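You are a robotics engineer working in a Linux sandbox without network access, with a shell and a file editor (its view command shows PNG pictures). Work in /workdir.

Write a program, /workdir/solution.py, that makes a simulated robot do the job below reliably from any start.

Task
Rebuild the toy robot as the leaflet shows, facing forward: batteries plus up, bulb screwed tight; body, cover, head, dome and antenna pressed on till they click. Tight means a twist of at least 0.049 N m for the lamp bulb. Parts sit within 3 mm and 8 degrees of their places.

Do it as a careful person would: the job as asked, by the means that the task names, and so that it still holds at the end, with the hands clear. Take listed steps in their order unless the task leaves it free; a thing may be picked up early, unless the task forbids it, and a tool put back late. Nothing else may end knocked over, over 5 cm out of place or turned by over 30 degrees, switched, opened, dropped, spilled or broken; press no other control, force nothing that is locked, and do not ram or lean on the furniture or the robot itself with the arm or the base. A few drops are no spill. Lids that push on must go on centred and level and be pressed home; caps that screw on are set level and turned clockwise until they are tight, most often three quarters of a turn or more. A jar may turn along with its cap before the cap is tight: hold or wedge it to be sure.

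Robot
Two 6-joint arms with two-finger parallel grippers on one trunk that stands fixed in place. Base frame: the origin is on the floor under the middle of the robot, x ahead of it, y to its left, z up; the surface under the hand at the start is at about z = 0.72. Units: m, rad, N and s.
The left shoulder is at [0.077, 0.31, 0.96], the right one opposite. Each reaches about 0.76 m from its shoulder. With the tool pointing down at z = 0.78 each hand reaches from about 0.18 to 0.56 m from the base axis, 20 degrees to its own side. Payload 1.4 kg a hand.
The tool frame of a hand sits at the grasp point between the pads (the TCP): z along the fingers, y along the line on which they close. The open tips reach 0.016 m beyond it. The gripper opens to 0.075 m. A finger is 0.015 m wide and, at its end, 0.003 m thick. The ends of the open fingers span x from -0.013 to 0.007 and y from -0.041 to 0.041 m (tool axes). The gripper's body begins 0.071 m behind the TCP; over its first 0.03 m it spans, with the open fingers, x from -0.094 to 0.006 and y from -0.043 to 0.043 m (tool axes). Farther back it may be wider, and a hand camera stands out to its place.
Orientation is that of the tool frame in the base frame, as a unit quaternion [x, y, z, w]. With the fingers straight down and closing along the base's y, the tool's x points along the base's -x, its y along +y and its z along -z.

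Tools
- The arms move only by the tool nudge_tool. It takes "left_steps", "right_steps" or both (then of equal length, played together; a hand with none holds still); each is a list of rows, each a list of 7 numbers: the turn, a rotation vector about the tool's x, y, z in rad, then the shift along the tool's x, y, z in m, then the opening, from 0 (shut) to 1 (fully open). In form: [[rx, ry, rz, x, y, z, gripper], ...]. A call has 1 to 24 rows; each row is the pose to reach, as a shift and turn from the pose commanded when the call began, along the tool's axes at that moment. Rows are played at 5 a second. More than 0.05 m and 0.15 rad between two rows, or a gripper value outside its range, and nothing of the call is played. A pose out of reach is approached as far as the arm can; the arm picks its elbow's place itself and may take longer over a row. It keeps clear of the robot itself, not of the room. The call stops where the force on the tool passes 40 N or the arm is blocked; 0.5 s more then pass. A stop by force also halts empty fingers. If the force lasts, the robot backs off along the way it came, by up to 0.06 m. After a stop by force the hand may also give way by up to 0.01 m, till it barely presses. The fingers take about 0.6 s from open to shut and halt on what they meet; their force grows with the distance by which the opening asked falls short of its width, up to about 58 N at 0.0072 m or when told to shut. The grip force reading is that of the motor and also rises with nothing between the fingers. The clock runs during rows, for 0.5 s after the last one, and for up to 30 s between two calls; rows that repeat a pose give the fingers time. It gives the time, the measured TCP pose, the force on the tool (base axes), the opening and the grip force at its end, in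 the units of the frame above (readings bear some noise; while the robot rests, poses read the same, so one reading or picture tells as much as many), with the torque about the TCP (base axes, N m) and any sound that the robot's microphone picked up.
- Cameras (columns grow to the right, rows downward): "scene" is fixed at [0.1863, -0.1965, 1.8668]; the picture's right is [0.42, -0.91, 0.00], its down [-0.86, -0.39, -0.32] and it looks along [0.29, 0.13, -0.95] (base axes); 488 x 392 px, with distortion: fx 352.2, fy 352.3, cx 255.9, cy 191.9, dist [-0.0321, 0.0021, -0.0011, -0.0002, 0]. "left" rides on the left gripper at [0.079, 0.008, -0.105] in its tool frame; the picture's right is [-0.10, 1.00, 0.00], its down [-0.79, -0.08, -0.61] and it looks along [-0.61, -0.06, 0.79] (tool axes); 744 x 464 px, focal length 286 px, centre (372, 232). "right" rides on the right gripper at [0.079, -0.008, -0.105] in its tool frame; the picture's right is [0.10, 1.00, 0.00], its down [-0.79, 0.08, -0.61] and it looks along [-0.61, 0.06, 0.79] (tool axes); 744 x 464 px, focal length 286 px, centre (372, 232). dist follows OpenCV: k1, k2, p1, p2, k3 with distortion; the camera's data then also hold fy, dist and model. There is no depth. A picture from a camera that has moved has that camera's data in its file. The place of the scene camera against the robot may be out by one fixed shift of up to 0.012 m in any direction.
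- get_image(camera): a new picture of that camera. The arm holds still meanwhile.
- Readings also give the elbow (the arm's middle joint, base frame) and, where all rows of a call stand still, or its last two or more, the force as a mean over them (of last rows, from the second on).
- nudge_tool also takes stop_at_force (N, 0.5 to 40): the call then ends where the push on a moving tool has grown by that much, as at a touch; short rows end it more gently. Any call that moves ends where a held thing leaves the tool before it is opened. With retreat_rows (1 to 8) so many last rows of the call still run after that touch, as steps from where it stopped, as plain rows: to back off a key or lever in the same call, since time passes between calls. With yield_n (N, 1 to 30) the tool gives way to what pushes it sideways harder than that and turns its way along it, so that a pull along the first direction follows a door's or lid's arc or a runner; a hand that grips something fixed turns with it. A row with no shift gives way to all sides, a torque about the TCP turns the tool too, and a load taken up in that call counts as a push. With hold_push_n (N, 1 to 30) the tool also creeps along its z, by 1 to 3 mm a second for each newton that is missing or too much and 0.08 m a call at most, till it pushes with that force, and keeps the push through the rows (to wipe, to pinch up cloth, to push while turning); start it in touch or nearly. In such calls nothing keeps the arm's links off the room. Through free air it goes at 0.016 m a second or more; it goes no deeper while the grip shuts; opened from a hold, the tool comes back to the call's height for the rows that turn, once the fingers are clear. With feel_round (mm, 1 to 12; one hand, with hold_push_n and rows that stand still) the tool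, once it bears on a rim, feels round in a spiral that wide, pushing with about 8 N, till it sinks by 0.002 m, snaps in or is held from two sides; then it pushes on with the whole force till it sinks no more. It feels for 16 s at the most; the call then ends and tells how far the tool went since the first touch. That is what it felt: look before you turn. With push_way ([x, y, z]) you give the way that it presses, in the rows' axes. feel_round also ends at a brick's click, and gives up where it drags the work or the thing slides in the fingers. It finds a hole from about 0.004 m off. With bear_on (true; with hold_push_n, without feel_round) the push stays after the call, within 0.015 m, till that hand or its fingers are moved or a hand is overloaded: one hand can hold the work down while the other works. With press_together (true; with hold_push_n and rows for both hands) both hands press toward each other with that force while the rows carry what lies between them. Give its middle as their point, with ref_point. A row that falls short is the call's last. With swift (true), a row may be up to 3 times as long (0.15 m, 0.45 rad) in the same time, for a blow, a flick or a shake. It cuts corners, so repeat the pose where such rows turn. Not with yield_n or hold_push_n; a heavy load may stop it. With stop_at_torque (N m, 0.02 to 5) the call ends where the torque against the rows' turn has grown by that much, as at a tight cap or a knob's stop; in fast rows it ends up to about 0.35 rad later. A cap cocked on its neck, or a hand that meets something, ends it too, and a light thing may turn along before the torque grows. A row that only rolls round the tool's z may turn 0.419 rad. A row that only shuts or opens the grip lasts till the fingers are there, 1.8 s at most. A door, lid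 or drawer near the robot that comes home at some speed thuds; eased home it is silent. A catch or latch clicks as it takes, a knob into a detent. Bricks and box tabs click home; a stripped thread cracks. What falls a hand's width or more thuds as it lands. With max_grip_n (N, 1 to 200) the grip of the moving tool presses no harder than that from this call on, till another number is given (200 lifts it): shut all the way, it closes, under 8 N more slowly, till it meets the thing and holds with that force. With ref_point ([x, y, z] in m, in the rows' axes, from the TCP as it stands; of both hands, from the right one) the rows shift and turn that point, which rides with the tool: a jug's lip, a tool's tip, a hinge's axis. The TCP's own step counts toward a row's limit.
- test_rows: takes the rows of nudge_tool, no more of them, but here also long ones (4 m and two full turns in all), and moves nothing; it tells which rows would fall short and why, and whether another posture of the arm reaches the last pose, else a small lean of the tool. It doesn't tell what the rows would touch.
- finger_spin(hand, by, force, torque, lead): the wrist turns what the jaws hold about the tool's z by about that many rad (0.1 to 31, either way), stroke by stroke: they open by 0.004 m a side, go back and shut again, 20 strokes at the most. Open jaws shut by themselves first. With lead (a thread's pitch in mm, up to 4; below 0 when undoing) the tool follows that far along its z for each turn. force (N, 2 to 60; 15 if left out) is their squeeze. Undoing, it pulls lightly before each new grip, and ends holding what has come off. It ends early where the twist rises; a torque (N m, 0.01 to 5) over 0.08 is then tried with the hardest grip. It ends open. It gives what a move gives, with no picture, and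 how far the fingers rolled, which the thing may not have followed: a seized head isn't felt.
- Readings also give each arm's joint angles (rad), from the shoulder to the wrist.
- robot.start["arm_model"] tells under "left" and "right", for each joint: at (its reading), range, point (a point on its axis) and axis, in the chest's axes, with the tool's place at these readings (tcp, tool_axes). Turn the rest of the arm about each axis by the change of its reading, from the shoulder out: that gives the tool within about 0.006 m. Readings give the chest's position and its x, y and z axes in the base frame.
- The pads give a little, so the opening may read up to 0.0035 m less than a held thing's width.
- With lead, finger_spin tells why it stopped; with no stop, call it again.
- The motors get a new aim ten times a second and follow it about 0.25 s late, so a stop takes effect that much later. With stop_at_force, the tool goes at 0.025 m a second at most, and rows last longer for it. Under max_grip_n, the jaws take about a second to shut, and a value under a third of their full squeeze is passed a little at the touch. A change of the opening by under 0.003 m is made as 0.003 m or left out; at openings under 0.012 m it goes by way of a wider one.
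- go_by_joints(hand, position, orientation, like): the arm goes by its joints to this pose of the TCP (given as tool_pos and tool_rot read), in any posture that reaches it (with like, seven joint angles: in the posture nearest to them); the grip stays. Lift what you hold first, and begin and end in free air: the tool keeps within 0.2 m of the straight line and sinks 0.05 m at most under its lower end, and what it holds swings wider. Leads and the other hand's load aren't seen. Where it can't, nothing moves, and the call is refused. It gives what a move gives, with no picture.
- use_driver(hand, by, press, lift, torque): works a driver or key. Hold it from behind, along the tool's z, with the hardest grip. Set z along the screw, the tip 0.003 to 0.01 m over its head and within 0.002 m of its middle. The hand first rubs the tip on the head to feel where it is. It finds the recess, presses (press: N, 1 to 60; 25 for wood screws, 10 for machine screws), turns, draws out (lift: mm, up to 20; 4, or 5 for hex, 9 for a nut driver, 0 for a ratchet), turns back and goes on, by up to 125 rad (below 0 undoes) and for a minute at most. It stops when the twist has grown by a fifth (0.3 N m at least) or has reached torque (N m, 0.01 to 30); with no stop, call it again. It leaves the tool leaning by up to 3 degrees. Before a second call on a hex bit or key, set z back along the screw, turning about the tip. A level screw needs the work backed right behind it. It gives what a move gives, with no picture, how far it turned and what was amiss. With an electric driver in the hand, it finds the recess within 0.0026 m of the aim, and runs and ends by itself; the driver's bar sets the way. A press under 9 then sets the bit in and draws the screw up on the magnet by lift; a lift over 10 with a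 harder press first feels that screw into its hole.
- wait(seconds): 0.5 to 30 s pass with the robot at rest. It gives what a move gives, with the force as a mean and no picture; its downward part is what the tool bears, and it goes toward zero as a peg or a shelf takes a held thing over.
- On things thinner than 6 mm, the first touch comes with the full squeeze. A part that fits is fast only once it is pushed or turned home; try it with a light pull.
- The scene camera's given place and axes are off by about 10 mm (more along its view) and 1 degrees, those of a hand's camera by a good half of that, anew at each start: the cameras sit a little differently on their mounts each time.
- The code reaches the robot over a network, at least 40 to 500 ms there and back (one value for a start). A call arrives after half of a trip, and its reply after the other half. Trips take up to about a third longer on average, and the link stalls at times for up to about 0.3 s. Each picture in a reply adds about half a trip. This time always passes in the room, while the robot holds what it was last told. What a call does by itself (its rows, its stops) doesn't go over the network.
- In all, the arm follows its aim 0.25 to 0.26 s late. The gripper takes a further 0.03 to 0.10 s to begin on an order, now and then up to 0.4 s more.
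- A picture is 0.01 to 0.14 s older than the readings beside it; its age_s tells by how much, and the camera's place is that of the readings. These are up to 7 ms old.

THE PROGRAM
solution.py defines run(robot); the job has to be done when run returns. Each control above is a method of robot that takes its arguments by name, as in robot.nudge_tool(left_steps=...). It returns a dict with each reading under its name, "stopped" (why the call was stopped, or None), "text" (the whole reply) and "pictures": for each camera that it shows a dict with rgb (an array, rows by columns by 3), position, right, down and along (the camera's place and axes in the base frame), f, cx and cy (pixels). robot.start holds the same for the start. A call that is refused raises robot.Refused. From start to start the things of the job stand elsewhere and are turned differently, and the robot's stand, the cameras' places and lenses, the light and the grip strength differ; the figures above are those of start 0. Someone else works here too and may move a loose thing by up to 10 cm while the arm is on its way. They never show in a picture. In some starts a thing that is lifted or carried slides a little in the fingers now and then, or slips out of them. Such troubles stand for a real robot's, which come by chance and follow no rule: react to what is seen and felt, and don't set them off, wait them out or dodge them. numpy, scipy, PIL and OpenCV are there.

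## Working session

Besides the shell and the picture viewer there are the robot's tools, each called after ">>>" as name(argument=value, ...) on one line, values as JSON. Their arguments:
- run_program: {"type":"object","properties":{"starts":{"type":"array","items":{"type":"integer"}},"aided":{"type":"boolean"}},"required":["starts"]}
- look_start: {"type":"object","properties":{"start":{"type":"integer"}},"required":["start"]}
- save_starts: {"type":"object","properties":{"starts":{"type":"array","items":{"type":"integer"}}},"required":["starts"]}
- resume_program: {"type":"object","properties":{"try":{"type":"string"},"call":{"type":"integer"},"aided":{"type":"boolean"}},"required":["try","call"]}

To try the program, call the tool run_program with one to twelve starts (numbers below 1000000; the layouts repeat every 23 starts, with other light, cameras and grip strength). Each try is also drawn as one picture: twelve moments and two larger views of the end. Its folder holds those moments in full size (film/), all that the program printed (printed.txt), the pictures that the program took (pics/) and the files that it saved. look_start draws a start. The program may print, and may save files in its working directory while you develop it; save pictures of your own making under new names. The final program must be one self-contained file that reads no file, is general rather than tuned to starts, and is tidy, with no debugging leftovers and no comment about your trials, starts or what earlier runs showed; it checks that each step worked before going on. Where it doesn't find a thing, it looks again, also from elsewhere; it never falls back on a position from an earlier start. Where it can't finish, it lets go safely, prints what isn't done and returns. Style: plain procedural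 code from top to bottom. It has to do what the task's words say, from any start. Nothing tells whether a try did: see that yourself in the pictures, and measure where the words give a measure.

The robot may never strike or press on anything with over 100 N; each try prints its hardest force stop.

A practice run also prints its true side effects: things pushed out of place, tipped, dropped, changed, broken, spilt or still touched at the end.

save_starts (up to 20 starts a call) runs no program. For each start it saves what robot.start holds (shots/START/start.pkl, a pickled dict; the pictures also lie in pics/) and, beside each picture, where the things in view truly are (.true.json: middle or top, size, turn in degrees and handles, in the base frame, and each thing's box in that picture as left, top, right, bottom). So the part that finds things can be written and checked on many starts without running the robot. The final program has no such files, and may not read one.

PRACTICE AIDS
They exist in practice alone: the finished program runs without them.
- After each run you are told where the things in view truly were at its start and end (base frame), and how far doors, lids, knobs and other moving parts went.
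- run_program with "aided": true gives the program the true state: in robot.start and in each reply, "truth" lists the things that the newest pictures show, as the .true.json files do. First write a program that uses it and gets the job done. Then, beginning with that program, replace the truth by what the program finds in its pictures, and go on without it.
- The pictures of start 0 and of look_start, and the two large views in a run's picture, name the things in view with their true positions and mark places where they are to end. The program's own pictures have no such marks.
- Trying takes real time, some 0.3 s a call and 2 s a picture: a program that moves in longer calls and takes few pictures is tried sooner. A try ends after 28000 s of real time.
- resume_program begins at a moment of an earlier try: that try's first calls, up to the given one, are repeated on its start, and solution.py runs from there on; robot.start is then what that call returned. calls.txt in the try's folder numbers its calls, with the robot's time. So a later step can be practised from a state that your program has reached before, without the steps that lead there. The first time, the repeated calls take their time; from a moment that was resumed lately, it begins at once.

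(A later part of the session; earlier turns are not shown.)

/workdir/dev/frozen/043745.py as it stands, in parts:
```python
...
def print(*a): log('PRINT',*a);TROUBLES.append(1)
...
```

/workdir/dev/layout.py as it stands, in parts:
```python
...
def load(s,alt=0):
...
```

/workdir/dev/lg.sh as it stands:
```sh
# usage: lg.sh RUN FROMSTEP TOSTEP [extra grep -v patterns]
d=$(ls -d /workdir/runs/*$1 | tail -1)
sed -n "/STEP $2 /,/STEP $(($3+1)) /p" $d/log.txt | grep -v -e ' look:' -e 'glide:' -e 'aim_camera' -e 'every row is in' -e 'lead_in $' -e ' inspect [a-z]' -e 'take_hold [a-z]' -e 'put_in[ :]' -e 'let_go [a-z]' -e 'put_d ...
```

```bash
cd /workdir; W=150 bash dev/lg.sh 032_start237 13 13 bring TEXT | grep -v "^\[[0-9]*\] *$" | awk 'NR<=70'; echo ...; W=150 bash dev/lg.sh 032_start237 13 13 bring | tail -42
```

```text
[774] ======== STEP 13 ('antenna', 'dome', (0, 0, 31), 0)
[774] locate 
[784] inspect: antenna True doubt 1.3 rivals 0 est [460, -358, 726] y-10 t90 true [451, -360, 726] y169 t90
[784] locate: antenna
[784] plan: None
[784] make_way 
[784] way_out: antenna -> rack right w-7 way [1.   0.01 0.  ] travel 29 cost 0.0
[784] shove rack est [562, -276, 762] y-89 t0 true [555, -280, 762] y-90 t0
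[795] push_along: [0.0 0.4 0.3 -0.1 2.4 -3.6] F[0.1, 0.3, 0.5]
[801] inspect: rack True doubt 1.4 rivals 0 est [582, -274, 762] y-87 t0 true [575, -278, 762] y-88 t0
[801] shove: est [582, -274, 762] y-87 t0 true [575, -278, 762] y-88 t0
[801] make_way: True
[801] locate 
[810] inspect: antenna True doubt 1.3 rivals 0 est [460, -358, 726] y-10 t90 true [451, -360, 726] y169 t90
[810] locate: antenna
[810] plan: antenna cost 4.9 right w12 lean 45>45 last True to [ 0.32 -0.04  0.96] pad [  0. -11.  20.]
[820] take_hold: width 10.9/11.6 force 23.5 off [0.0 -0.6 -0.0 -0.3 -0.0 1.5]
[822] check_hold antenna 0.74 moved [0.2 -0.3 0.5 -1.8 0.2 0.9] w10.9 est [459, -357, 756] y170 t90 true [451, -360, 756] y169 t90
[822] plan: antenna cost 2.2 right w11 lean 44>46 last True to [ 0.32 -0.04  0.96] pad [ -0. -11.  23.]
[826] check_hold antenna 0.80 moved [-0.3 -0.5 -0.3 -0.8 0.1 1.0] w10.9 est [323, -41, 1004] y-91 t1 true [319, -44, 1006] y-71 t1
[830] try_poses antenna 27 moved [-0.7 1.8 0.2 -0.2 -0.3 2.5]
[830] off [-0.4 1.4 0.0 -0.3 0.5 20.6] s0.74 doubt 0.66
[834] off [-0.4 0.5 0.0 -0.1 -0.7 13.0] s0.80 doubt 0.55
[839] dip: 8.8 z 964.6 F[-2.4, -0.2, -0.3]
[841] off [-1.0 0.5 0.0 -0.8 -0.5 3.6] s0.80 doubt 0.48
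[841] lead_in: True
[841] lower_in 
[842] lower_in: True
[845] let_go: est [321, -41, 987] y-91 t1 true [317, -43, 989] y-71 t2
[845] finish 
[847] try_poses antenna 5 moved [1.7 -0.4 -0.0 0.7 -0.0 -0.3]
[847] off [1.4 0.3 0.0 -0.0 0.5 1.7] s0.68 doubt 0.53
[847] press_by_grip 
[858] press: 6 at [321.5 -42.4 961.8] lean 15.2 F[0.2, 0.9, 9.9]
[859] press: 11 at [321.4 -42.6 961. ] lean 15.0 F[0.2, 0.9, 13.8]
[860] press: 15 at [321.5 -43.  960.5] lean 14.9 F[0.5, 0.4, 18.6]
[861] press: 18 at [321.1 -42.9 960.2] lean 14.7 F[-1.2, -1.4, 18.9]
[862] press: 21 at [319.5 -43.7 957.4] lean 14.1 F[-0.8, -0.1, 23.1]
[866] finish: False
[866] finish 
[868] off [0.5 -0.4 0.0 -0.2 0.5 0.8] s0.76 doubt 1.70
[868] press_by_grip 
[876] press: 6 at [321.2 -41.8 960.6] lean 14.2 F[0.3, 0.3, 8.3]
[877] press: 11 at [321.1 -42.2 959.7] lean 14.0 F[-1.8, -0.5, 12.6]
[878] press: 15 at [321.3 -42.3 959.3] lean 13.9 F[1.0, 1.0, 19.3]
[879] press: 18 at [321.5 -42.9 959.3] lean 13.8 F[-1.3, -0.8, 20.6]
[880] press: 21 at [320.1 -43.5 957.2] lean 13.3 F[0.0, 0.4, 23.9]
[881] press: 24 at [319.8 -43.6 953.3] lean 12.6 F[-0.7, -1.1, 24.8]
[882] press: 27 at [319.6 -43.2 952.9] lean 12.5 F[-0.4, -0.1, 30.5]
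[883] press: 30 at [319.9 -43.3 952.7] lean 12.5 F[0.0, 0.4, 33.8]
[887] finish: False
[887] finish 
[889] off [-0.0 -0.7 0.0 -0.8 0.6 -0.2] s0.77 doubt 1.88
[889] press_by_grip 
[897] press: 6 at [322.2 -41.3 959.7] lean 13.8 F[-0.8, -0.7, 6.9]
[898] press: 11 at [321.4 -41.3 959. ] lean 13.6 F[-0.8, -0.7, 14.1]
[899] press: 15 at [321.5 -41.8 958.6] lean 13.5 F[0.2, 1.2, 18.1]
[900] press: 18 at [321.2 -41.6 958.4] lean 13.5 F[-0.7, 0.4, 21.7]
[901] press: 21 at [319.8 -42.  956.2] lean 13.0 F[-1.5, -0.7, 23.6]
[902] press: 24 at [319.7 -42.2 952.7] lean 12.5 F[0.1, -0.6, 26.1]
[903] press: 27 at [320.  -42.4 952.1] lean 12.4 F[-1.3, -1.3, 28.9]
[904] press: 30 at [319.7 -43.  945.3] lean 11.5 F[1.6, 1.5, 30.9]
[908] finish: False
[908] finish 
[910] off [0.1 -0.8 0.0 -1.3 0.9 -0.3] s0.75 doubt 1.93
[910] press_by_grip 
[920] press: 6 at [321.7 -41.1 960.1] lean 13.9 F[-0.7, -0.7, 7.9]
[921] press: 11 at [321.2 -40.9 959.7] lean 13.8 F[-1.1, -0.1, 14.0]
[922] press: 15 at [321.1 -41.  959.3] lean 13.7 F[-0.9, -1.3, 17.7]
[923] press: 18 at [321.2 -41.2 958.7] lean 13.6 F[-1.2, -1.2, 21.1]
...
[1123] try_poses antenna 27 moved [0.3 0.2 -0.0 1.6 -1.4 1.3]
[1123] off [0.1 0.0 0.0 -0.6 -0.4 20.2] s0.72 doubt 1.62
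[1126] off [-0.0 -0.1 0.0 -0.8 -0.1 11.5] s0.75 doubt 1.24
[1131] dip: 9.4 z 967.9 F[-2.9, -3.1, -1.3]
[1133] off [-0.4 -0.9 0.0 -0.1 0.1 6.9] s0.71 doubt 1.08
[1134] press: 3.0 at [321.7 -42.1 967.6] lean 14.5 F[2.2, 2.8, 6.9]
[1137] off [-0.4 -0.8 0.0 -0.0 0.1 7.0] s0.70 doubt 0.98
[1138] dip: -3.2 z 970.7 F[1.8, 1.4, 0.7]
[1139] dip: 7.6 z 968.0 F[-3.1, -3.5, -1.5]
[1141] off [-0.4 -0.8 0.0 -0.1 0.3 7.0] s0.71 doubt 0.91
[1142] press: 3.0 at [321.7 -41.9 967.7] lean 14.5 F[2.4, 1.9, 8.0]
[1145] off [-0.4 -0.9 0.0 -0.2 0.2 7.1] s0.70 doubt 0.86
[1146] dip: -3.1 z 970.5 F[-0.2, -0.6, 0.0]
[1151] dip: 7.2 z 967.7 F[-4.1, -2.7, -0.6]
[1153] off [-0.5 -0.7 0.0 -0.3 0.6 6.8] s0.73 doubt 0.83
[1154] press: 3.0 at [322.1 -41.7 967.5] lean 14.6 F[1.2, 1.4, 6.9]
[1157] off [-0.4 -0.8 0.0 -0.3 0.3 6.9] s0.71 doubt 0.80
[1158] dip: -3.3 z 973.5 F[-0.1, 0.0, 0.6]
[1158] lead_in: False
[1161] off [0.1 -0.1 0.0 -0.2 0.6 18.9] s0.73 doubt 0.83
[1162] TEXT test_rows left hand would fall short: row 18, 19, 20, 21, 22, 23, 24 (row 18: joint 6 at its end (1 is at the shoulder); short by 0.005 m 
[1166] off [0.9 0.9 0.0 1.6 -0.8 20.8] s0.68 doubt 0.63
[1170] off [0.0 0.0 0.0 -0.1 0.2 11.4] s0.67 doubt 0.62
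[1175] dip: 8.3 z 963.2 F[-0.8, 0.1, -1.0]
[1177] off [-1.0 -0.9 0.0 -0.2 -0.1 2.2] s0.72 doubt 0.62
[1177] lead_in: True
[1177] lower_in 
[1178] press: 6 at [321.2 -41.9 961.9] lean 12.7 F[1.0, 1.7, 11.5]
[1179] press: 11 at [321.  -41.9 961.3] lean 12.5 F[0.4, 0.7, 14.5]
[1180] press: 15 at [320.8 -41.8 960.9] lean 12.5 F[-0.6, -1.0, 17.0]
[1181] press: 18 at [320.8 -41.9 960.4] lean 12.4 F[0.5, 0.1, 20.6]
[1182] press: 21 at [320.  -43.5 958.5] lean 12.0 F[0.7, -0.1, 24.6]
[1183] press: 24 at [319.9 -43.3 955.1] lean 11.5 F[0.5, 0.2, 25.2]
[1184] TEXT nudge_tool heard: snap
[1184] press: 27 at [319.7 -43.1 954.2] lean 11.5 F[0.7, -0.1, 31.0]
[1185] lower_in: True
[1188] let_go: est [322, -41, 986] y-94 t2 true [317, -43, 987] y-88 t2
[1188] finish 
[1190] off [1.1 -0.6 0.0 0.3 0.4 0.5] s0.74 doubt 0.52
[1190] finish: True
[1190] stand_clear 
[1195] PRINT The toy robot is built.
```

```bash
cd /workdir; for s in 238 252 250 246 235 249 248 231 245 239; do echo "== $s"; W=110 bash dev/lg.sh 032_start$s 13 13 | grep -e "plan: antenna" -e "dip: [0-9]" -e " off \[" -e "press:" -e snap -e lead_in -e press_by -e Trouble | awk '/plan: antenna/{p=$0;next} /dip: /{d=1;next} /press: /{n=$3; z=$7; f=$NF; pr=pr" "$3; last=$0; next} / off \[/{ if(d){printf "  dip-> %s %s %s\n",$6,$7,$8; d=0}; next} {if(pr!=""){print "  press"pr, "|", substr(last,index(last,"at"));pr=""}; if(p!=""){print " ",substr(p,1,75);p=""}; print " ",substr($0,1,80)}' ; done 2>&1 | head -120; python - <<'EOF'
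import pickle
o=pickle.load(open('/workdir/tmp/fa.pkl','rb'))+pickle.load(open('/workdir/tmp/fb.pkl','rb'))
for r in o:
    if r[5]>0.33 and r[6]>0.5 and ((r[3]==0 and r[7]<0.55) or (r[3]==1 and r[7]>0.3)): print(r[:4],[round(float(x),2) for x in r[4:]])
EOF
```

```text
== 238
  dip-> -0.3 0.2 4.6]
  [1067] plan: antenna cost 2.2 right w11 lean 45>45 last True to [ 0.32 -0.0
  [1087] lead_in: True
  [1093] press_by_grip 
  press 6 11 | at [318.6 -43.  960.9] lean 14.4 F[0.1, 0.4, 13.1]
  [1106] TEXT nudge_tool heard: snap / stops so far: 1
== 252
  dip-> -0.5 0.3 5.0]
  [992] plan: antenna cost 2.7 right w11 lean 37>54 last True to [ 0.32 -0.05
  [1010] lead_in: True
  [1016] press_by_grip 
  press 6 11 | at [317.6 -46.6 961. ] lean 14.6 F[0.6, -0.4, 13.2]
  [1030] TEXT nudge_tool heard: snap
== 250
  dip-> 0.3 0.1 1.9]
  [902] plan: antenna cost 1.8 right w3 lean 47>44 last True to [ 0.32 -0.05 
  [921] lead_in: True
  [927] press_by_grip 
  press 6 11 | at [318.7 -47.8 961.1] lean 14.5 F[-2.2, -2.2, 11.9]
  [940] TEXT nudge_tool heard: snap
== 246
  dip-> 0.1 0.0 3.5]
  [908] plan: antenna cost 2.9 right w11 lean 30>62 last True to [ 0.31 -0.04
  [925] lead_in: True
  [931] press_by_grip 
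  press 6 11 | at [313.5 -39.6 961.4] lean 15.0 F[0.1, -0.4, 12.3]
  [943] TEXT nudge_tool heard: snap
== 235
  dip-> -0.4 -0.1 5.9]
  press 2.0 | at [316.7 -40.7 966.2] lean 66.5 F[-1.2, -0.3, 3.2]
  [879] plan: antenna cost 3.6 right w11 lean 23>67 last True to [ 0.32 -0.04
  [902] lead_in: True
  press 2.0 2.0 | at [318.5 -40.5 966.5] lean 68.8 F[-0.9, 0.4, 3.2]
  [913] press_by_grip 
  press 6 11 | at [316.8 -41.8 960.8] lean 14.3 F[-1.5, -0.4, 14.0]
  [926] TEXT nudge_tool heard: snap
== 249
  dip-> -0.4 -0.3 6.0]
  press 2.0 | at [320.6 -39.9 967. ] lean 44.5 F[0.9, -0.8, 2.9]
  [823] plan: antenna cost 2.1 right w11 lean 46>44 last True to [ 0.32 -0.04
  [845] lead_in: True
  press 2.0 2.0 | at [320.2 -39.4 967.1] lean 45.5 F[-1.3, -0.3, 2.2]
  [856] press_by_grip 
  press 6 11 | at [320.  -40.2 960.8] lean 14.3 F[-0.9, -0.3, 12.5]
  [869] TEXT nudge_tool heard: snap
== 248
  dip-> -1.4 0.1 1.8]
  [849] plan: antenna cost 4.3 right w11 lean 1>91 last True to [ 0.32 -0.04 
  [865] lead_in: True
  [871] press_by_grip 
  press 6 11 | at [320.3 -40.2 961.1] lean 14.7 F[0.9, 0.9, 14.1]
  [884] TEXT nudge_tool heard: snap
== 231
  dip-> -1.7 -0.8 7.6]
  dip-> -0.9 -1.0 7.6]
  dip-> -1.1 -0.9 7.6]
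  press 2.0 2.0 2.0 | at [321.2 -38.  968. ] lean 48.8 F[-1.6, -0.2, 2.8]
  [941] plan: antenna cost 1.8 right w3 lean 45>46 last True to [ 0.32 -0.04 
  [991] lead_in: False
  dip-> -0.2 -0.3 6.8]
  press 2.0 | at [322.  -41.4 963.6] lean 46.7 F[-1.3, -0.1, 1.7]
  [1014] lead_in: True
  [1020] press_by_grip 
  press 6 11 15 18 21 24 27 30 | at [318.6 -41.1 949.5] lean 13.1 F[-1.5, -1.1, 30.4]
  [1044] press_by_grip 
  press 6 11 15 18 21 24 27 30 | at [318.5 -41.2 942.4] lean 12.6 F[-1.2, -0.8, 31.3]
  [1065] press_by_grip 
  press 6 11 15 18 21 24 27 30 | at [319.1 -39.7 945.1] lean 13.4 F[-0.2, -0.7, 31.2]
  [1086] press_by_grip 
  press 6 11 | at [318.3 -38.7 958.3] lean 7.1 F[0.0, -2.1, 11.6]
  [1096] TEXT nudge_tool heard: snap
== 245
  dip-> -1.0 -0.8 2.9]
  [1010] plan: antenna cost 1.9 right w11 lean 46>42 last True to [ 0.32 -0.0
  [1030] lead_in: True
  [1036] press_by_grip 
  press 6 11 | at [317.9 -45.8 962.1] lean 14.6 F[0.4, 0.7, 13.5]
  [1050] TEXT nudge_tool heard: snap
== 239
  dip-> -0.3 -0.1 2.0]
  [886] plan: antenna cost 4.2 right w11 lean 8>87 last True to [ 0.32 -0.05 
  [905] lead_in: True
  [911] press_by_grip 
  press 6 11 | at [319.4 -48.5 961.2] lean 14.4 F[-0.4, -0.7, 13.4]
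  [924] TEXT nudge_tool heard: snap
('032_start238', 37, 'cover', 0) [0.2, 0.34, 0.57, 0.35, 0.78]
('032_start238', 40, 'cover', 0) [0.21, 0.36, 0.57, 0.39, 0.82]
('032_start238', 52, 'cover', 0) [0.32, 0.6, 1.0, 0.5, 0.82]
('032_start238', 98, 'cover', 0) [0.2, 0.37, 1.0, 0.52, 0.46]
('032_start251', 20, 'cover', 0) [0.39, 0.33, 1.0, 0.53, 0.78]
('032_start251', 104, 'base', 1) [0.15, 0.47, 1.0, 0.31, 0.82]
('032_start251', 222, 'cover', 0) [0.37, 0.74, 0.64, 0.0, 0.46]
('032_start251', 589, 'head', 1) [0.18, 0.95, 1.0, 0.36, 0.55]
('032_start252', 102, 'base', 1) [0.18, 0.45, 1.0, 0.38, 0.8]
('032_start252', 105, 'base', 1) [0.18, 0.45, 1.0, 0.37, 0.81]
('032_start246', 37, 'cover', 0) [0.23, 0.48, 1.0, 0.53, 0.82]
('032_start246', 101, 'base', 1) [0.16, 0.42, 0.71, 0.4, 0.8]
('032_start246', 106, 'base', 1) [0.16, 0.41, 0.71, 0.36, 0.81]
('032_start246', 180, 'body', 1) [0.19, 0.33, 1.0, 0.48, 0.85]
('032_start237', 102, 'base', 1) [0.17, 0.51, 1.0, 0.47, 0.82]
('032_start237', 108, 'base', 1) [0.17, 0.51, 1.0, 0.45, 0.82]
('032_start235', 100, 'base', 1) [0.12, 0.42, 0.79, 0.32, 0.69]
('032_start235', 106, 'base', 1) [0.12, 0.42, 0.79, 0.41, 0.69]
('032_start249', 102, 'base', 1) [0.16, 0.48, 0.92, 0.62, 0.74]
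('032_start249', 106, 'base', 1) [0.16, 0.48, 0.92, 0.57, 0.74]
('032_start249', 110, 'base', 1) [0.16, 0.48, 0.92, 0.57, 0.74]
('032_start248', 102, 'base', 1) [0.18, 0.47, 0.71, 0.53, 0.76]
('032_start248', 107, 'base', 1) [0.18, 0.47, 0.71, 0.51, 0.76]
('032_start245', 78, 'base', 1) [0.15, 0.34, 1.0, 0.36, 0.7]
('032_start245', 86, 'base', 1) [0.18, 0.41, 1.0, 0.32, 0.61]
('032_start245', 110, 'base', 1) [0.16, 0.41, 0.79, 0.47, 0.77]
('032_start239', 37, 'cover', 0) [0.21, 0.35, 0.93, 0.43, 0.8]
```

```bash
cd /workdir; sed -n 1,211p src/f_motion.py; grep -n "^ENTRY\|^IN \|^IN=\|^CLICKS\|^LET_GO\|^PRESSED_HELD\|^SLIM\|^HEADINGS\|^LIFT" -A1 src/*.py
```

```text
# ---------------------------------------------------------------- Moving soft arms

STIFFNESS = np.array([80, 80, 80, 10, 10, 10.0])                # N m / rad
FRICTION = np.array([5.5, 7, 4.5, 9, 9.5, 9]) * 1e-3            # how far an unloaded joint trails its aim as it slides
JUMP = np.array([1.2, 3, 3, 1.8, 1.8, 2]) * 1e-3                # how far off a short slide may end
CREEPING = np.array([0.055, 0.01, 0.025, 0.05, 0.035, 0.05])    # the share of a smaller lead that a joint makes up in a second
WEIGHTS = dict(base=5, body=1.4, cover=0.6, head=0.6, leg=0.45, battery=0.23, arm=0.25)  # N
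SLIDES = np.array(list(itertools.product((False, True), repeat=6)))
ROW_TIME = 0.2


def leads(hand, q):
    """How far the aim must lead each joint to bear the weights, and how much farther to make it slide."""
    load = [(WEIGHTS.get(kind_of(name), 0.1), 6, apply(frames[name]['pose'], shape(name)['middle'])) for name in riding(hand)]
    own, load = own_weight(q), own_weight(q, load)
    return arms[hand]['bias'] - (0.04 * own + load) / STIFFNESS, FRICTION + np.abs(own + load) * [0, 0.14, 0.14, 0.07, 0.07, 0] / STIFFNESS


def at_rest(hand):
    """The aim that leaves the joints unstrained where they stand."""
    return arms[hand]['q'] + leads(hand, arms[hand]['q'])[0]


def rows_for(hand, aims):
    steps = inv(forward(hand, arms[hand]['aim'])) @ forward(hand, np.array(aims))
    return [untwist(step).tolist() + [float(np.clip(arms[hand]['opening'] / (75 * MM), 0, 1))] for step in steps]


def play(hand, aims, opening=None, **options):
    """Plays joint aims as rows. After a stop the arm is eased where it stands."""
    arm = arms[hand]
    arm['opening'] = arm['opening'] if opening is None else min(opening, 75 * MM)
    aims, rows = np.clip(aims, LOWEST - [0, 0, 0.1, 0, 0, 0], HIGHEST), []
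    for a, b in zip([arm['aim'], *aims], aims):
        step = inv(forward(hand, a)) @ forward(hand, b)
        rows += list(np.linspace(a, b, int(max(np.linalg.norm(step[:3, 3]) / 0.044, angle_of(step) / 0.135)) + 2)[1:])
    for first in range(0, len(rows), 24):
        reply = now['robot'].nudge_tool(**{hand + '_steps': rows_for(hand, rows[first:first + 24])}, **options)
        take_in(reply)
        arm['aim'] = rows[:first + 24][-1]
        if reply['stopped'] or 'out of reach' in reply['text']:
            ease(hand)
            raise RuntimeError(f'the {hand} arm was stopped ({reply["stopped"] or "out of reach"})')


def ease(hand):
    """Sets the arm's aim to where it stands."""
    arms[hand]['aim'] = np.clip(at_rest(hand), LOWEST - [0, 0, 0.1, 0, 0, 0], HIGHEST)
    T = forward(hand, arms[hand]['aim'])
    try:
        take_in(now['robot'].go_by_joints(hand=hand, position=T[:3, 3].tolist(), orientation=Rotation.from_matrix(T[:3, :3]).as_quat().tolist(),
                                          like=list(now['reply'][hand + '_joint angles'])))
    except now['robot'].Refused:
        print(f'The {hand} arm could not be eased.')


def follow(hand, way, opening=None, **options):
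    """Leads the joints along a way by as much as they trail, and leaves them unstrained at its end."""
    arm, (bearing, friction) = arms[hand], leads(hand, way)
    steps, sense = np.diff([arm['q'], *way], axis=0), [np.zeros(6)]
    for step in steps:
        sense.append(np.clip(sense[-1] + step / 0.003, -1, 1))
    aims = way + bearing + friction * sense[1:]
    play(hand, [*aims, aims[-1], aims[-1], way[-1] + bearing[-1]], opening, **options)
    return np.abs(steps[-5:].sum(0)) > 0.02


def glide(hand, T, pace=0.008, opening=None, **options):
    """Moves the tool in a straight line, by so much a row."""
    start = where(hand)
    change = untwist(inv(start) @ T)
    count = int(max(np.linalg.norm(change[3:]), 0.1 * np.linalg.norm(change[:3])) / pace) + 2
    way = joints_for(hand, np.array([start @ twist(change * (k + 1) / count) for k in range(count)]))
    if leeway(way).min() < -0.02:
        raise RuntimeError(f'a pose is out of the {hand} arm\'s reach')
    follow(hand, way, opening, **options)


def swing(hand, tools, **options):
    """Moves the tool through a row of poses, as far along it as the joints reach."""
    way = joints_for(hand, tools)
    follow(hand, way[:np.argmax(np.r_[1, leeway(way[1:]), -1] < 0)], **options)


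def passable(hand, way, then):
    """Asks the robot whether an arm could go this way, and then the other arm that, without meeting each other or its body."""
    way, other = way[np.linspace(len(way) - 1, 0, min(len(way), 20)).astype(int)[::-1]], OTHER[hand]
    rows = {hand + '_steps': rows_for(hand, [*way] + [way[-1]] * len(then)), other + '_steps': rows_for(other, [arms[other]['aim']] * len(way) + [*then])}
    return 'would meet' not in now['robot'].test_rows(**rows)['text']


def go(hand, goal, opening=None, beside=None):
    """Takes the arm to these joint angles by a clear way, slowly where that is narrow.

    The other arm makes room if it must, unless it is to stay and to go on through the joint angles given as beside.
    """
    arm, other = arms[hand], OTHER[hand]
    if opening is not None and abs(opening - arm['opening']) > 2 * MM and not riding(hand):
        set_jaws(hand, opening)
    found = find_way(hand, goal, 0.018) or find_way(hand, goal, 0.011)
    if found is None or not passable(hand, found[0], beside or []):
        if beside is None and travel_of(arms[other]['q'], home(other)) > 0.03:
            go(other, home(other), beside=[])
            return go(hand, goal, beside=[])
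        raise RuntimeError(f'the {hand} arm has no clear way')
    way = np.vstack([arm['q'], found[0]])
    pace = np.minimum(np.clip(1.4 * found[1], 0.01, 0.04), 0.007 + 0.7 * travel_of(way[1:], goal))
    rows = np.r_[0, np.cumsum(travel_of(way[1:], way[:-1]) / pace)]
    times = np.linspace(0, rows[-1], int(rows[-1]) + 2)[1:]
    slid = follow(hand, np.array([np.interp(times, rows, joint) for joint in way.T]).T)
    if np.abs(arm['q'] - goal).max() > 0.06:
        ease(hand)
        raise RuntimeError(f'the {hand} arm fell short')
    arm.update(bias=arm['bias'] + 0.08 * slid * np.clip(goal - arm['q'], -0.008, 0.008), drag=np.zeros((2, 6)),
               trail=[*arm['trail'][-8:], *way[::len(way) // 8 + 1]])


def home(hand):
    return backward(hand, shift([0.29, 0.4 * SIDE[hand], 0.97]) @ DOWN)


def claim(hand, *tools):
    """Notes where a hand is about to work, and sends the other arm home if that stands close to there."""
    q, other = joints_for(hand, np.array(tools)), OTHER[hand]
    now.update(trying=[(hand, q[0])], worker=hand)
    if gap_to_arm(other, arms[other]['q'], all_balls(hand, q)).min() < 0.028:
        go(other, home(other), beside=[])


def set_jaws(hand, opening, **options):
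    play(hand, [arms[hand]['aim']], opening, **options)


def relax(hand):
    """Takes the strain off the joints where they stand. After a click it bears down a little, so as not to pull the catch open."""
    give = point_rates(hand, TIPS)[5] / STIFFNESS
    play(hand, np.linspace(arms[hand]['aim'], at_rest(hand) - 3.0 * give * now['clicked'], 9 if now['clicked'] else 4)[1:])


def point_rates(hand, point):
    """How each joint turns the tool and shifts one of its points, in the room's axes."""
    q = arms[hand]['q']
    return adjoint(inv(pose(where(hand)[:3, :3].T, point))) @ jacobian(hand, q + joint_error(hand, q))


def miss_of(hand, T, point):
    """The turn and the shift of one of the tool's points that are still to be made, in the room's axes."""
    tool = where(hand)
    return np.r_[untwist(T @ inv(tool))[:3], apply(T, point) - apply(tool, point)]


def inch(hand, miss, rates):
    """Makes up a small miss by sliding as few joints as will do; the others creep, with leads too small to make them jump."""
    arm, (bearing, friction) = arms[hand], leads(hand, arms[hand]['q'])
    counts = np.where(SLIDES.any(1), 7, 18)
    reach = np.where(SLIDES, 0.03, 0.6 * friction * CREEPING * ROW_TIME * counts[:, None])
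    scaled = rates * reach[:, None]
    pulls = np.linalg.inv(np.eye(6) + scaled @ np.swapaxes(scaled, 1, 2)) @ miss
    best = np.argmin(pulls @ miss + SLIDES @ np.sum((rates * JUMP) ** 2, 0))
    step, slides, count, start = reach[best] * (pulls[best] @ scaled[best]), SLIDES[best], counts[best], arm['q']
    way, share = ((step > 0).astype(int), np.arange(6)), CREEPING * ROW_TIME * count
    trail = friction + arm['drag'][way]
    lead = np.where(slides, trail, np.minimum(1.5 * np.abs(step) / share, 0.6 * trail)) * np.sign(step)
    step = np.where(slides, step, lead * share)
    aims = start + bearing + lead + np.outer(np.minimum(np.arange(count) / (count - 4), 1), step)
    play(hand, [*aims, start + bearing + step])
    slid = slides | ((arm['q'] - start - step) * np.sign(step) > 0.002)
    arm['drag'][way] = np.where(slid, np.clip((aims[-1] - bearing - arm['q']) * np.sign(step) - friction, -0.005, 0.008), arm['drag'][way])


def bring(hand, T, point, degrees, millimetres, tries=5):
    """Brings the tool and one of its points this near to a pose."""
    weight = 1 / np.sqrt(np.diag(spread(degrees, millimetres)))
    if np.linalg.norm(miss_of(hand, T, point)[3:]) > 0.007:
        glide(hand, T, 0.005)
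    for _ in range(tries):
        if np.linalg.norm(weight * miss_of(hand, T, point)) > 1:
            inch(hand, weight * miss_of(hand, T, point), weight[:, None] * point_rates(hand, point))


def dip(hand, point, depth):
    """Lowers or raises a point of the tool by the shoulder alone. The other joints stick, so it keeps its line."""
    only, step = np.eye(6)[1], -depth / point_rates(hand, point)[5, 1]
    lead = at_rest(hand) + only * np.sign(step) * (leads(hand, arms[hand]['q'])[1] + arms[hand]['drag'][int(step > 0)])
    play(hand, [lead + only * step * share for share in (0, 0.25, 0.5, 0.75, 1, 1, 1)] + [at_rest(hand) + only * step])


def press(hand, point, force, sway=0.0):
    """Bears straight down with a point of the tool, each joint leading by as much as it will give, and may sway round (both in N)."""
    give, friction = point_rates(hand, point)[3:] / STIFFNESS, leads(hand, arms[hand]['q'])[1]
    aim = at_rest(hand) - force * give[2] - friction * np.tanh(force * give[2] / 0.015)
    sides = sway * np.array([(np.cos(a), np.sin(a)) for a in np.arange(12) * np.pi / 5]) @ give[:2]
    circle = aim + sides + FRICTION * np.tanh(sides / 0.004) if sway else []
    play(hand, [*np.linspace(arms[hand]['aim'], aim, 5)[1:], *circle, aim, aim])


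def push_along(hand, goal, way):
    """Pushes with the fingertips along a way to a pose, a little harder each time that they stick."""
    force, before = 0.5, np.inf
    for _ in range(22):
        left = miss_of(hand, goal, TIPS_END)[3:] @ way
        if left < 3 * MM:
            break
        force, before = min(force + (before - left < 3.5 * MM), 12), left
        q = joints_for(hand, shift(-way * max(left - 8 * MM, 0)) @ goal)
        (bearing, friction), lead = leads(hand, q), force * way @ point_rates(hand, TIPS_END)[3:] / STIFFNESS
        aim = q + bearing + lead + friction * np.tanh((q - arms[hand]['q'] + lead) / 0.006)
        play(hand, [*np.linspace(arms[hand]['aim'], aim, 4)[1:], aim])
    relax(hand)
src/h_plan.py:12:HEADINGS = {STEPS[9]: -165 * DEG, STEPS[10]: -90 * DEG, STEPS[12]: -90 * DEG}  # to bring the far shoulder in reach, then to face the robot
src/h_plan.py:13:ENTRY = dict(base=0, leg=64, body=14, battery=37.5, panel=47.5, cover=5, arm=16, head=10, bulb=8, dome=3, antenna=8)  # mm over the seat: first touch
src/h_plan.py:14:IN = dict(leg=61.5, body=12.3, battery=35.2, panel=45.2, cover=3.4, arm=13.9, head=8.8, bulb=5.8, dome=2.4, antenna=6.2)  # and: its foot is in
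src/h_plan.py:15:LET_GO = dict(leg=(0, 12, 24, 36), battery=(0, 8, 16), panel=(0, 8, 16))  # mm over the seat, for parts that slide home by themselves
src/h_plan.py:16:CLICKS = ('body', 'cover', 'head', 'dome', 'antenna')
src/h_plan.py:17:PRESSED_HELD = ('cover', 'head', 'antenna')  # the others are let go and then pressed on top
src/h_plan.py-18-GRIPS = dict(  # the axis along which the jaws close, the width, a cost, and points for the pads' middle (mm)
--
src/h_plan.py:33:SLIM = ('leg', 'battery', 'panel', 'cover', 'arm', 'bulb', 'antenna')  # kinds that may be held at the very tips
src/h_plan.py-34-RESTS = dict(  # the ways in which a kind may be put down
--
src/h_plan.py:39:LIFT, PICK = 0.03, 2.5
src/h_plan.py-40-
```

```bash
cd /workdir; export OMP_NUM_THREADS=1 OPENBLAS_NUM_THREADS=1; W=130 bash dev/lg.sh 032_start251 13 13 TEXT | awk 'NR<=75'; W=170 bash dev/lg.sh 032_start251 12 12 TEXT | tail -22
```

```text
[899] ======== STEP 13 ('antenna', 'dome', (0, 0, 31), 0)
[899] locate 
[907] inspect: antenna True doubt 1.8 rivals 0 est [666, -269, 726] y6 t89 true [668, -275, 726] y94 t90
[907] locate: antenna
[907] plan: None
[907] make_way 
[907] way_out: antenna -> rack right w22 way [-1. -0. -0.] travel 35 cost 0.1
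[907] shove rack est [553, -226, 762] y-89 t0 true [555, -230, 762] y-90 t0
[913] bring 1 [-0.2 0.1 0.2 2.4 -0.8 -9.7] > [-0.1 0.0 0.1 -0.7 -0.5 -1.2]
[923] push_along: [0.0 -0.0 0.1 -1.7 1.8 -1.4] F[-2.7, -0.4, -0.2]
[929] inspect: rack True doubt 1.7 rivals 0 est [517, -228, 762] y-89 t0 true [520, -231, 762] y-90 t0
[929] shove: est [517, -228, 762] y-89 t0 true [520, -231, 762] y-90 t0
[929] make_way: True
[929] locate 
[932] inspect: antenna True doubt 1.8 rivals 0 est [666, -269, 726] y6 t90 true [668, -275, 726] y94 t90
[932] locate: antenna
[932] plan: None
[932] make_way 
[932] way_out: antenna -> rack right w22 way [-0.64  0.77 -0.  ] travel 35 cost 6.0
[932] shove rack est [517, -228, 762] y-89 t0 true [520, -231, 762] y-90 t0
[936] bring 1 [-0.2 0.1 0.1 1.4 -1.1 -10.6] > [-0.1 0.2 0.0 -0.5 0.0 -0.7]
[938] bring 1 [-0.1 0.2 -0.0 -0.3 -1.2 -2.0] > [0.2 0.1 0.0 0.8 -0.5 0.9]
[948] push_along: [0.1 0.1 0.2 -1.3 3.9 0.8] F[1.1, -0.9, 0.2]
[954] inspect: rack True doubt 1.6 rivals 0 est [496, -204, 762] y-89 t0 true [499, -207, 762] y-91 t0
[954] shove: est [496, -204, 762] y-89 t0 true [499, -207, 762] y-91 t0
[954] make_way: True
[954] locate 
[957] inspect: antenna True doubt 1.7 rivals 0 est [667, -269, 726] y6 t90 true [668, -275, 726] y94 t90
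[957] locate: antenna
[957] plan: antenna cost 12.1 right w48 lean 38>8 last False to [ 0.33 -0.19  0.73] pad [ 1. 12. 24.]
[962] bring 1 [-0.1 0.1 0.6 10.0 4.3 -17.3] > [-0.1 0.4 0.3 -1.6 2.0 -2.4]
[964] bring 1 [-0.1 0.6 0.3 -2.5 2.1 -3.2] > [-0.0 0.1 0.1 0.8 0.4 -0.2]
[965] take_hold: width 46.7/48.0 force 20.6 off [-0.0 0.1 -0.0 -0.4 -0.0 0.7]
[967] check_hold antenna 0.67 moved [0.3 -0.1 -0.9 -1.1 -0.0 -0.3] w46.7 est [668, -269, 756] y7 t89 true [669, -276, 756] y115 t8
[967] plan: antenna cost 7.8 right w47 lean 39>7 last False to [ 0.33 -0.19  0.73] pad [-0. 13. 24.]
[970] check_hold antenna 0.65 moved [-0.0 -1.2 -0.3 -0.1 -0.1 -0.0] w46.7 est [329, -209, 748] y0 t90 true [332, -210, 748] y0 t89
[974] let_go: est [328, -210, 725] y0 t90 true [332, -210, 748] y0 t89
[975] locate 
[978] inspect: antenna True doubt 1.5 rivals 0 est [327, -210, 726] y0 t91 true [331, -211, 726] y-1 t90
[978] locate: antenna
[978] plan: antenna cost 4.6 right w12 lean 46>45 last True to [ 0.32 -0.04  0.96] pad [  0. -11.  20.]
[984] bring 1 [-0.2 0.2 -0.9 -0.5 17.2 -12.0] > [0.0 -0.1 -0.1 1.5 -0.2 1.0]
[986] take_hold: width 10.7/11.6 force 25.7 off [-0.0 0.1 -0.1 0.0 -0.0 0.7]
[988] check_hold antenna 0.80 moved [-0.0 1.6 -0.1 0.1 -0.1 1.5] w10.7 est [327, -205, 754] y180 t89 true [330, -211, 756] y-1 t90
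[988] plan: antenna cost 2.2 right w11 lean 46>43 last True to [ 0.32 -0.04  0.96] pad [  0. -12.  22.]
[992] check_hold antenna 0.83 moved [0.1 -0.0 0.1 0.9 0.0 -1.2] w10.7 est [316, -37, 1007] y-90 t1 true [323, -40, 1010] y-139 t2
[996] try_poses antenna 27 moved [0.5 -1.1 0.0 1.1 0.2 3.7]
[996] off [1.1 -1.7 0.0 1.9 2.3 25.3] s0.70 doubt 0.75
[997] bring 1 [1.7 1.1 -0.2 -2.6 1.8 -13.3] > [0.2 0.0 -0.2 0.7 0.3 0.6]
[999] off [0.1 -0.5 0.0 0.3 -1.4 11.5] s0.68 doubt 0.53
[1003] bring 4 [0.5 0.1 -0.4 1.3 0.2 -1.3] > [0.9 0.3 -0.1 0.1 -0.2 -0.4]
[1004] dip: 8.6 z 968.9 F[-2.4, -0.8, 2.3]
[1006] off [-0.5 -0.6 0.0 -0.1 0.1 7.4] s0.70 doubt 0.46
[1007] press: 2.0 at [314.4 -37.  968.3] lean 44.2 F[3.0, -0.2, 4.1]
[1010] off [-0.6 -0.8 0.0 0.5 -0.2 7.3] s0.68 doubt 0.42
[1011] dip: -2.9 z 971.9 F[2.1, 0.8, -0.4]
[1015] bring 4 [0.5 -0.2 -0.3 0.3 0.3 0.0] > [0.2 -0.8 0.1 0.0 -0.0 -0.9]
[1016] dip: 9.1 z 969.7 F[-0.4, -0.3, 0.2]
[1018] off [-2.0 0.3 0.0 -1.2 -0.0 8.3] s0.66 doubt 0.44
[1019] press: 2.0 at [314.8 -35.8 969.6] lean 45.6 F[1.0, -0.7, 4.4]
[1022] off [-2.0 0.3 0.0 -1.3 -0.1 8.4] s0.66 doubt 0.41
[1023] dip: -1.8 z 972.2 F[1.5, -0.5, -0.5]
[1026] bring 3 [-0.5 -1.7 -0.0 0.2 -1.5 -0.2] > [0.1 -0.7 -0.4 0.1 -0.1 0.6]
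[1027] dip: 7.6 z 970.2 F[-0.3, -2.2, 1.6]
[1029] off [-1.6 0.4 0.0 -1.2 -0.2 8.3] s0.66 doubt 0.42
[1030] press: 2.0 at [314.8 -35.8 969.7] lean 45.6 F[0.3, -0.7, 4.9]
[1033] off [-1.6 0.4 0.0 -1.1 -0.1 8.5] s0.65 doubt 0.40
[1034] dip: -1.7 z 972.0 F[3.1, -0.2, 0.8]
[1034] lead_in: False
[1037] off [-1.2 0.5 0.0 -1.4 -0.4 18.1] s0.66 doubt 0.46
[1042] off [-1.5 0.5 0.0 -1.9 -0.4 18.2] s0.73 doubt 0.50
[1043] bring 1 [-0.5 -1.5 -0.4 0.1 -2.1 -6.2] > [0.4 -0.9 -1.1 0.0 -0.3 -0.4]
[1045] off [-1.0 -0.6 0.0 -0.2 -0.3 12.4] s0.71 doubt 0.43
[1049] bring 4 [0.6 -1.0 -0.8 0.1 -0.3 -2.2] > [0.7 -0.3 -1.3 0.1 -0.2 -1.4]
[1050] dip: 9.6 z 969.6 F[0.1, -1.1, 2.0]
[870] bring 4 [0.4 0.1 -0.1 0.6 -1.1 -2.2] > [1.1 -0.5 1.0 0.2 -0.1 -0.6]
[871] dip: 6.8 z 932.5 F[-1.1, -0.5, 0.0]
[873] off [-1.1 -1.5 0.0 0.3 0.3 1.8] s0.78 doubt 0.34
[874] press: 2.0 at [315.8 -38.4 931.7] lean 58.8 F[2.0, 0.3, 2.7]
[877] off [-1.1 -1.6 0.0 0.8 0.5 1.7] s0.77 doubt 0.32
[877] lead_in: True
[877] lower_in 
[878] lower_in: True
[881] let_go: est [315, -37, 952] y-89 t0 true [322, -38, 952] y133 t2
[881] finish 
[883] off [-0.3 -0.4 0.0 -0.1 0.0 1.3] s0.68 doubt 0.47
[883] press_on_top 
[891] bring 1 [-0.3 0.1 1.0 -1.3 -0.7 -11.9] > [0.0 -0.1 0.2 0.1 0.5 0.1]
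[892] dip: 7.0 z 972.7 F[-1.4, -2.4, 0.4]
[893] press: 6 at [313.9 -38.5 971.1] lean 6.3 F[0.2, 0.2, 8.3]
[894] press: 11 at [312.5 -39.1 969.8] lean 6.2 F[-0.8, -0.7, 12.5]
[895] press: 15 at [312.  -39.1 968.4] lean 6.0 F[0.3, -0.1, 18.2]
[897] finish: False
[897] finish 
[899] off [0.0 0.1 0.0 -0.0 0.5 1.0] s0.87 doubt 1.06
[899] finish: True
[899] ======== STEP 13 ('antenna', 'dome', (0, 0, 31), 0)
```

```bash
cd /workdir; export OMP_NUM_THREADS=1 OPENBLAS_NUM_THREADS=1; grep -n "^\[89[0-9]" runs/032_start251/log.txt | cut -c1-170 | head; W=130 bash dev/lg.sh 032_start251 13 13 TEXT bring| awk 'NR>75' | grep -A1 -e "press: " -e "plan: ant" | grep -v -e "^--" -e "press:" -e take_hold -e put_in | cut -c1-80 | awk '/off/{printf "%s(%s %s %s) ",$1,$6,$7,$8; next}{print "\n"$0}' | cut -c1-600 | head -40; python dev/see.py 032_start251 1005:dome@39:30 1006:dome@39:30 1021:dome@39:30 1022:dome@39:30 1051:dome@39:30 1052:dome@39:30
```

```text
994:[890 1838s]   look: r dome=0.84 cover=0.54 arm 1=0.70 arm 2=0.64 head=0.76
995:[891 1840s]    glide: [0.0 -0.1 0.2 0.1 0.5 0.1] F[0.4, 0.6, -0.2]
996:[891 1840s]   bring 1 [-0.3 0.1 1.0 -1.3 -0.7 -11.9] > [0.0 -0.1 0.2 0.1 0.5 0.1]
997:[892 1843s]   dip: 7.0 z 972.7 F[-1.4, -2.4, 0.4]
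998:[893 1845s]   press: 6 at [313.9 -38.5 971.1] lean 6.3 F[0.2, 0.2, 8.3]
999:[894 1847s]   press: 11 at [312.5 -39.1 969.8] lean 6.2 F[-0.8, -0.7, 12.5]
1000:[895 1847s]   TEXT nudge_tool heard: snap
1001:[895 1849s]   press: 15 at [312.  -39.1 968.4] lean 6.0 F[0.3, -0.1, 18.2]
1002:[897 1854s]   glide: [0.0 0.2 -0.0 -0.5 -0.2 0.2] F[-1.4, -1.8, -2.3]
1003:[897 1854s] finish: False
[1091](-1.0 0.2 8.5]) [1103](0.7 0.1 7.3]) [1127](-0.8 -0.7 7.2]) [1138](-2.1 0.9 8.5]) [1150](-0.5 -0.6 7.1]) [1160](-0.2 1.1 8.3]) [1171](-0.9 -0.8 7.3]) 
[1178] plan: antenna cost 3.1 right w11 lean 44>43 last True to [ 0.31 -0.04  0.

[1181] check_hold antenna 0.82 moved [-0.0 0.2 0.0 -0.7 0.0 1.3] w10.7 est [314,
[1201](-0.5 -0.8 7.2]) [1211](-1.0 -0.1 8.2]) [1223](-0.5 -0.8 7.3]) [1248](0.5 0.5 7.6]) [1260](-2.0 0.2 8.5]) [1272](-2.8 -0.5 8.4]) [1284](-2.6 -0.1 8.5]) [1296](-1.3 -0.4 8.5]) [1320](-0.6 -0.4 7.4]) [1332](-3.2 0.7 8.6]) [1344](-0.7 -0.5 7.4]) [1356](-0.4 1.0 8.6]) [1368](-2.6 -1.4 8.6]) 
[1376] plan: antenna cost 3.3 right w11 lean 45>43 last True to [ 0.31 -0.04  0.

[1380] check_hold antenna 0.74 moved [0.1 -1.8 0.2 -1.7 0.1 0.1] w10.7 est [313,
[1400](0.1 -0.5 6.8]) [1412](0.1 -0.5 6.7]) [1424](0.2 -0.6 6.6]) [1448](-0.2 0.7 8.2]) [1460](0.4 2.3 8.7]) [1472](1.3 0.5 8.4]) [1484](-0.7 1.2 8.2]) [1496](1.4 1.2 8.6]) [1522](-0.1 -0.7 6.7]) [1534](-0.4 2.0 8.0]) [1546](0.3 -0.9 6.8]) [1558](2.1 2.0 8.3]) [1570](-0.9 -0.7 7.8]) 
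[1577] plan: antenna cost 3.4 right w11 lean 46>45 last True to [ 0.32 -0.04  0.

[1580] check_hold antenna 0.74 moved [0.2 -0.0 0.2 -0.2 0.0 0.3] w10.7 est [314,
[1600](0.1 -0.9 6.6]) [1612](0.3 -0.8 6.8]) [1624](-0.2 1.1 8.0]) [1650](0.3 1.4 8.3]) [1662](-0.2 0.6 8.4]) [1674](-0.4 -1.0 7.2]) [1686](-0.7 1.2 8.4]) [1698](-0.5 -1.0 7.2]) [1721](-0.2 -0.6 6.8]) [1733](-0.7 1.8 8.2]) [1745](-0.0 -0.6 6.7]) [1757](1.5 2.5 8.3]) [1769](-1.4 -0.8 7.9]) 
[1776] plan: antenna cost 3.8 right w11 lean 47>45 last True to [ 0.32 -0.04  0.

[1780] check_hold antenna 0.76 moved [0.0 1.5 -0.1 0.4 -0.1 1.2] w10.7 est [312,
[1798](0.3 0.1 7.2]) [1810](-1.9 -0.1 8.6]) [1822](-1.7 0.1 8.7]) [1842](-1.2 0.8 7.9]) [1854](-3.2 1.0 8.2]) [1866](-1.8 -0.6 8.0]) [1878](-2.0 0.0 8.3]) [1890](-0.6 -0.3 6.8]) [1912](-2.3 -2.1 9.0]) [1924](-2.6 0.8 8.9]) [1936](0.0 -0.9 8.4]) [1948](-0.2 0.9 8.8]) [1960](-2.6 -1.3 8.8]) 
[1967] plan: antenna cost 6.3 right w11 lean 46>44 last True to [ 0.31 -0.04  0.

[1970] check_hold antenna 0.84 moved [0.1 0.4 0.1 -0.6 0.0 1.2] w10.7 est [313, 
[1989](-0.6 -0.7 7.5]) [2000](-0.5 -0.7 7.5]) [2012](-0.6 -0.8 7.7]) [2035](-1.0 -0.5 7.5]) [2047](-1.0 -0.3 7.5]) [2059](-0.8 -0.3 7.5]) [2071](-1.0 -0.3 7.6]) [2083](-0.6 -0.3 7.8]) [2108](-0.4 -0.7 7.6]) [2120](-0.2 1.9 8.6]) [2132](-0.4 -0.8 7.6]) [2144](-0.1 0.4 8.7]) [2156](-0.7 -0.7 7.5]) 
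[2164] plan: antenna cost 4.3 right w11 lean 45>43 last True to [ 0.32 -0.04  0.

[2167] check_hold antenna 0.84 moved [-0.1 0.1 0.0 -1.0 0.0 1.5] w10.7 est [315,
[2189](0.6 0.3 7.3]) [2201](0.8 0.3 7.3]) [2213](-0.5 -0.8 8.8]) [2238](-0.5 -0.3 7.7]) [2250](-0.8 0.4 8.7]) [2262](-0.6 -0.4 7.5]) [2274](-0.6 -0.4 7.6]) [2286](-0.3 -0.1 7.6]) [2307](-1.2 -0.5 8.8]) [2319](-2.1 0.6 8.8]) [2330](-1.0 -1.2 8.8]) [2342](0.5 0.5 7.5]) [2354](-1.7 -0.7 8.8]) 
[2361] plan: antenna cost 4.4 right w11 lean 46>45 last True to [ 0.32 -0.04  0.

[2365] try_poses antenna 27 moved [2.0 -1.1 -0.0 0.8 1.0 -3.1]
[2383](0.0 -0.1 6.8]) [2395](-0.1 -0.5 6.9]) [2407](-0.0 -0.5 6.8]) [2431](0.3 -0.0 8.1]) [2443](0.8 2.1 8.5]) [2455](-0.5 -0.9 7.0]) [2467](-0.0 0.9 8.4]) [2479](0.2 0.3 8.6]) [2503](1.3 0.7 8.2]) [2515](-0.7 1.8 8.3]) [2527](0.5 -0.1 7.1]) [2539](0.6 -0.1 7.0]) [2551](-0.6 -0.5 8.1]) 
[2559] plan: antenna cost 4.2 right w11 lean 45>43 last True to [ 0.32 -0.04  0.

[2562] check_hold antenna 0.69 moved [0.1 0.6 0.0 -0.5 -0.0 1.2] w10.7 est [315,
[2583](0.9 -0.3 7.0]) [2594](0.8 1.3 8.3]) [2606](0.8 -0.5 7.0]) [2631](-0.0 1.2 8.5]) [2643](-0.5 2.2 8.6]) [2655](1.8 1.6 8.8]) [2666](-0.4 1.4 8.5]) [2678](1.1 1.3 8.7]) [2699](0.4 -0.2 6.9]) [2711](-0.8 2.2 8.3]) [2723](0.7 -0.3 6.9]) [2735](1.7 2.1 8.5]) [2747](-0.7 -0.2 8.2]) 
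[2754] plan: antenna cost 6.9 right w11 lean 44>44 last True to [ 0.32 -0.04  0.

[2758] check_hold antenna 0.79 moved [0.1 1.0 0.0 0.2 -0.1 1.5] w10.7 est [315, 
[2779](0.0 -0.0 7.1]) [2791](-0.1 -0.3 7.0]) [2803](-0.4 -0.4 7.3]) [2827](-2.4 -1.0 8.7]) [2837](-1.6 0.6 8.6]) [2849](-1.4 -1.4 8.6]) 
[2861] try_poses antenna 27 moved [0.2 -2.0 -0.0 0.6 0.1 -0.5]
[2873](-1.2 -0.9 8.6]) [2897](-0.3 -0.3 7.3]) [2909](-1.7 -0.1 8.1]) [2921](-0.0 -0.5 7.1]) [2932](0.1 -0.8 7.1]) [2944](-2.6 -1.2 8.5]) 
[2952] plan: antenna cost 6.8 right w11 lean 46>43 last True to [ 0.32 -0.04  0.
```

View /workdir/tmp/m.png

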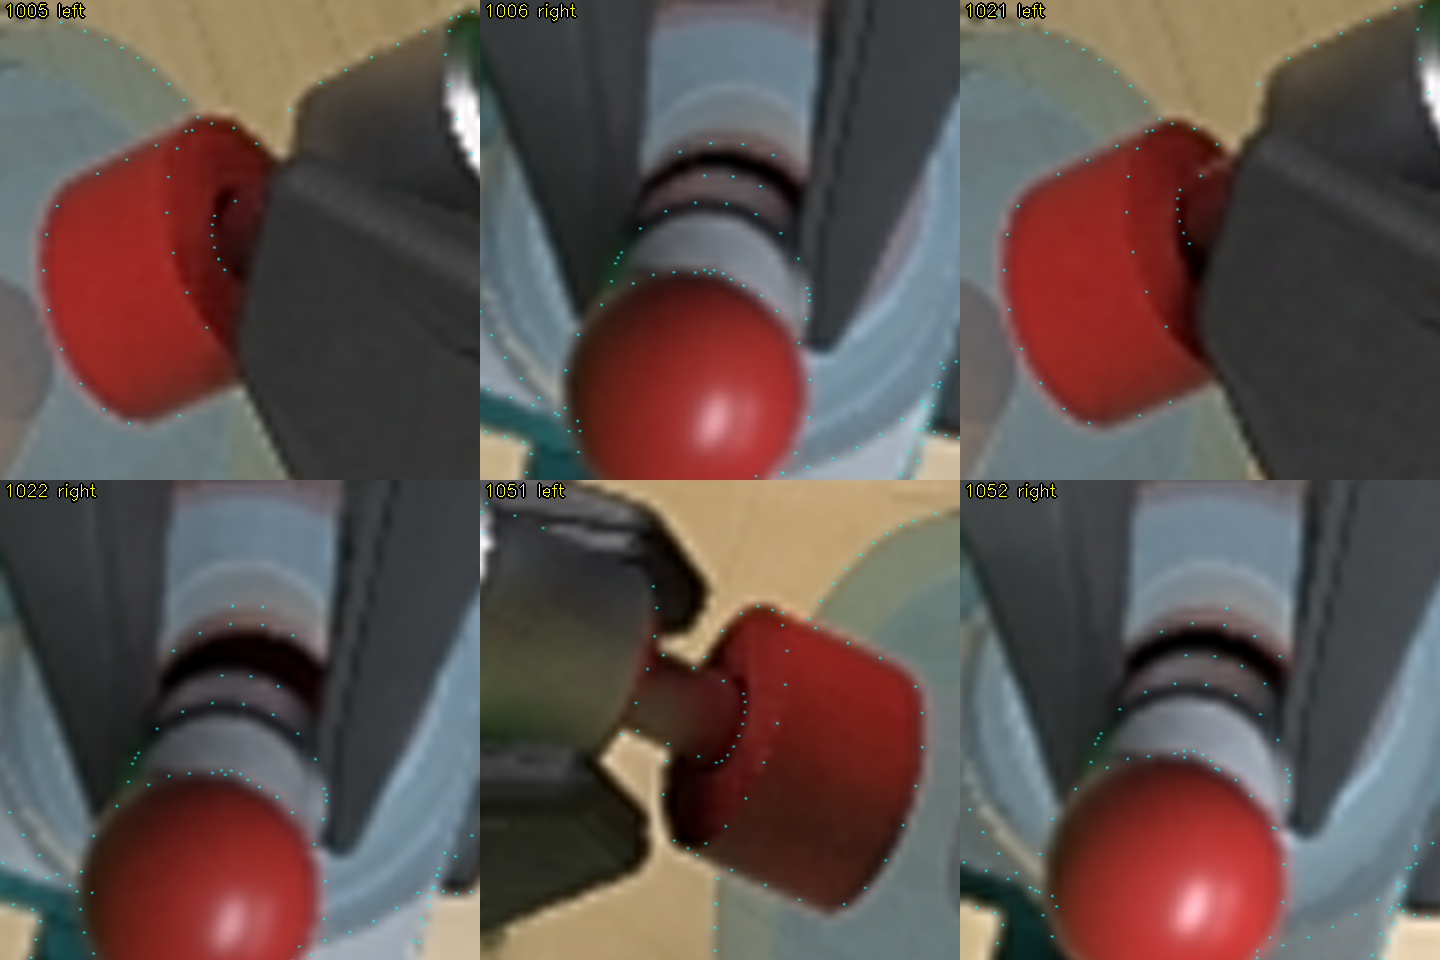

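```bash
cd /workdir; export OMP_NUM_THREADS=1 OPENBLAS_NUM_THREADS=1; RAW=1 python dev/see.py 032_start251 1102:dome@39:28 1149:dome@39:28 1399:dome@39:28 1521:dome@39:28 1599:dome@39:28 1889:dome@39:28 2188:dome@39:28 2237:dome@39:28 2526:dome@39:28
```

```text
(no output)
```

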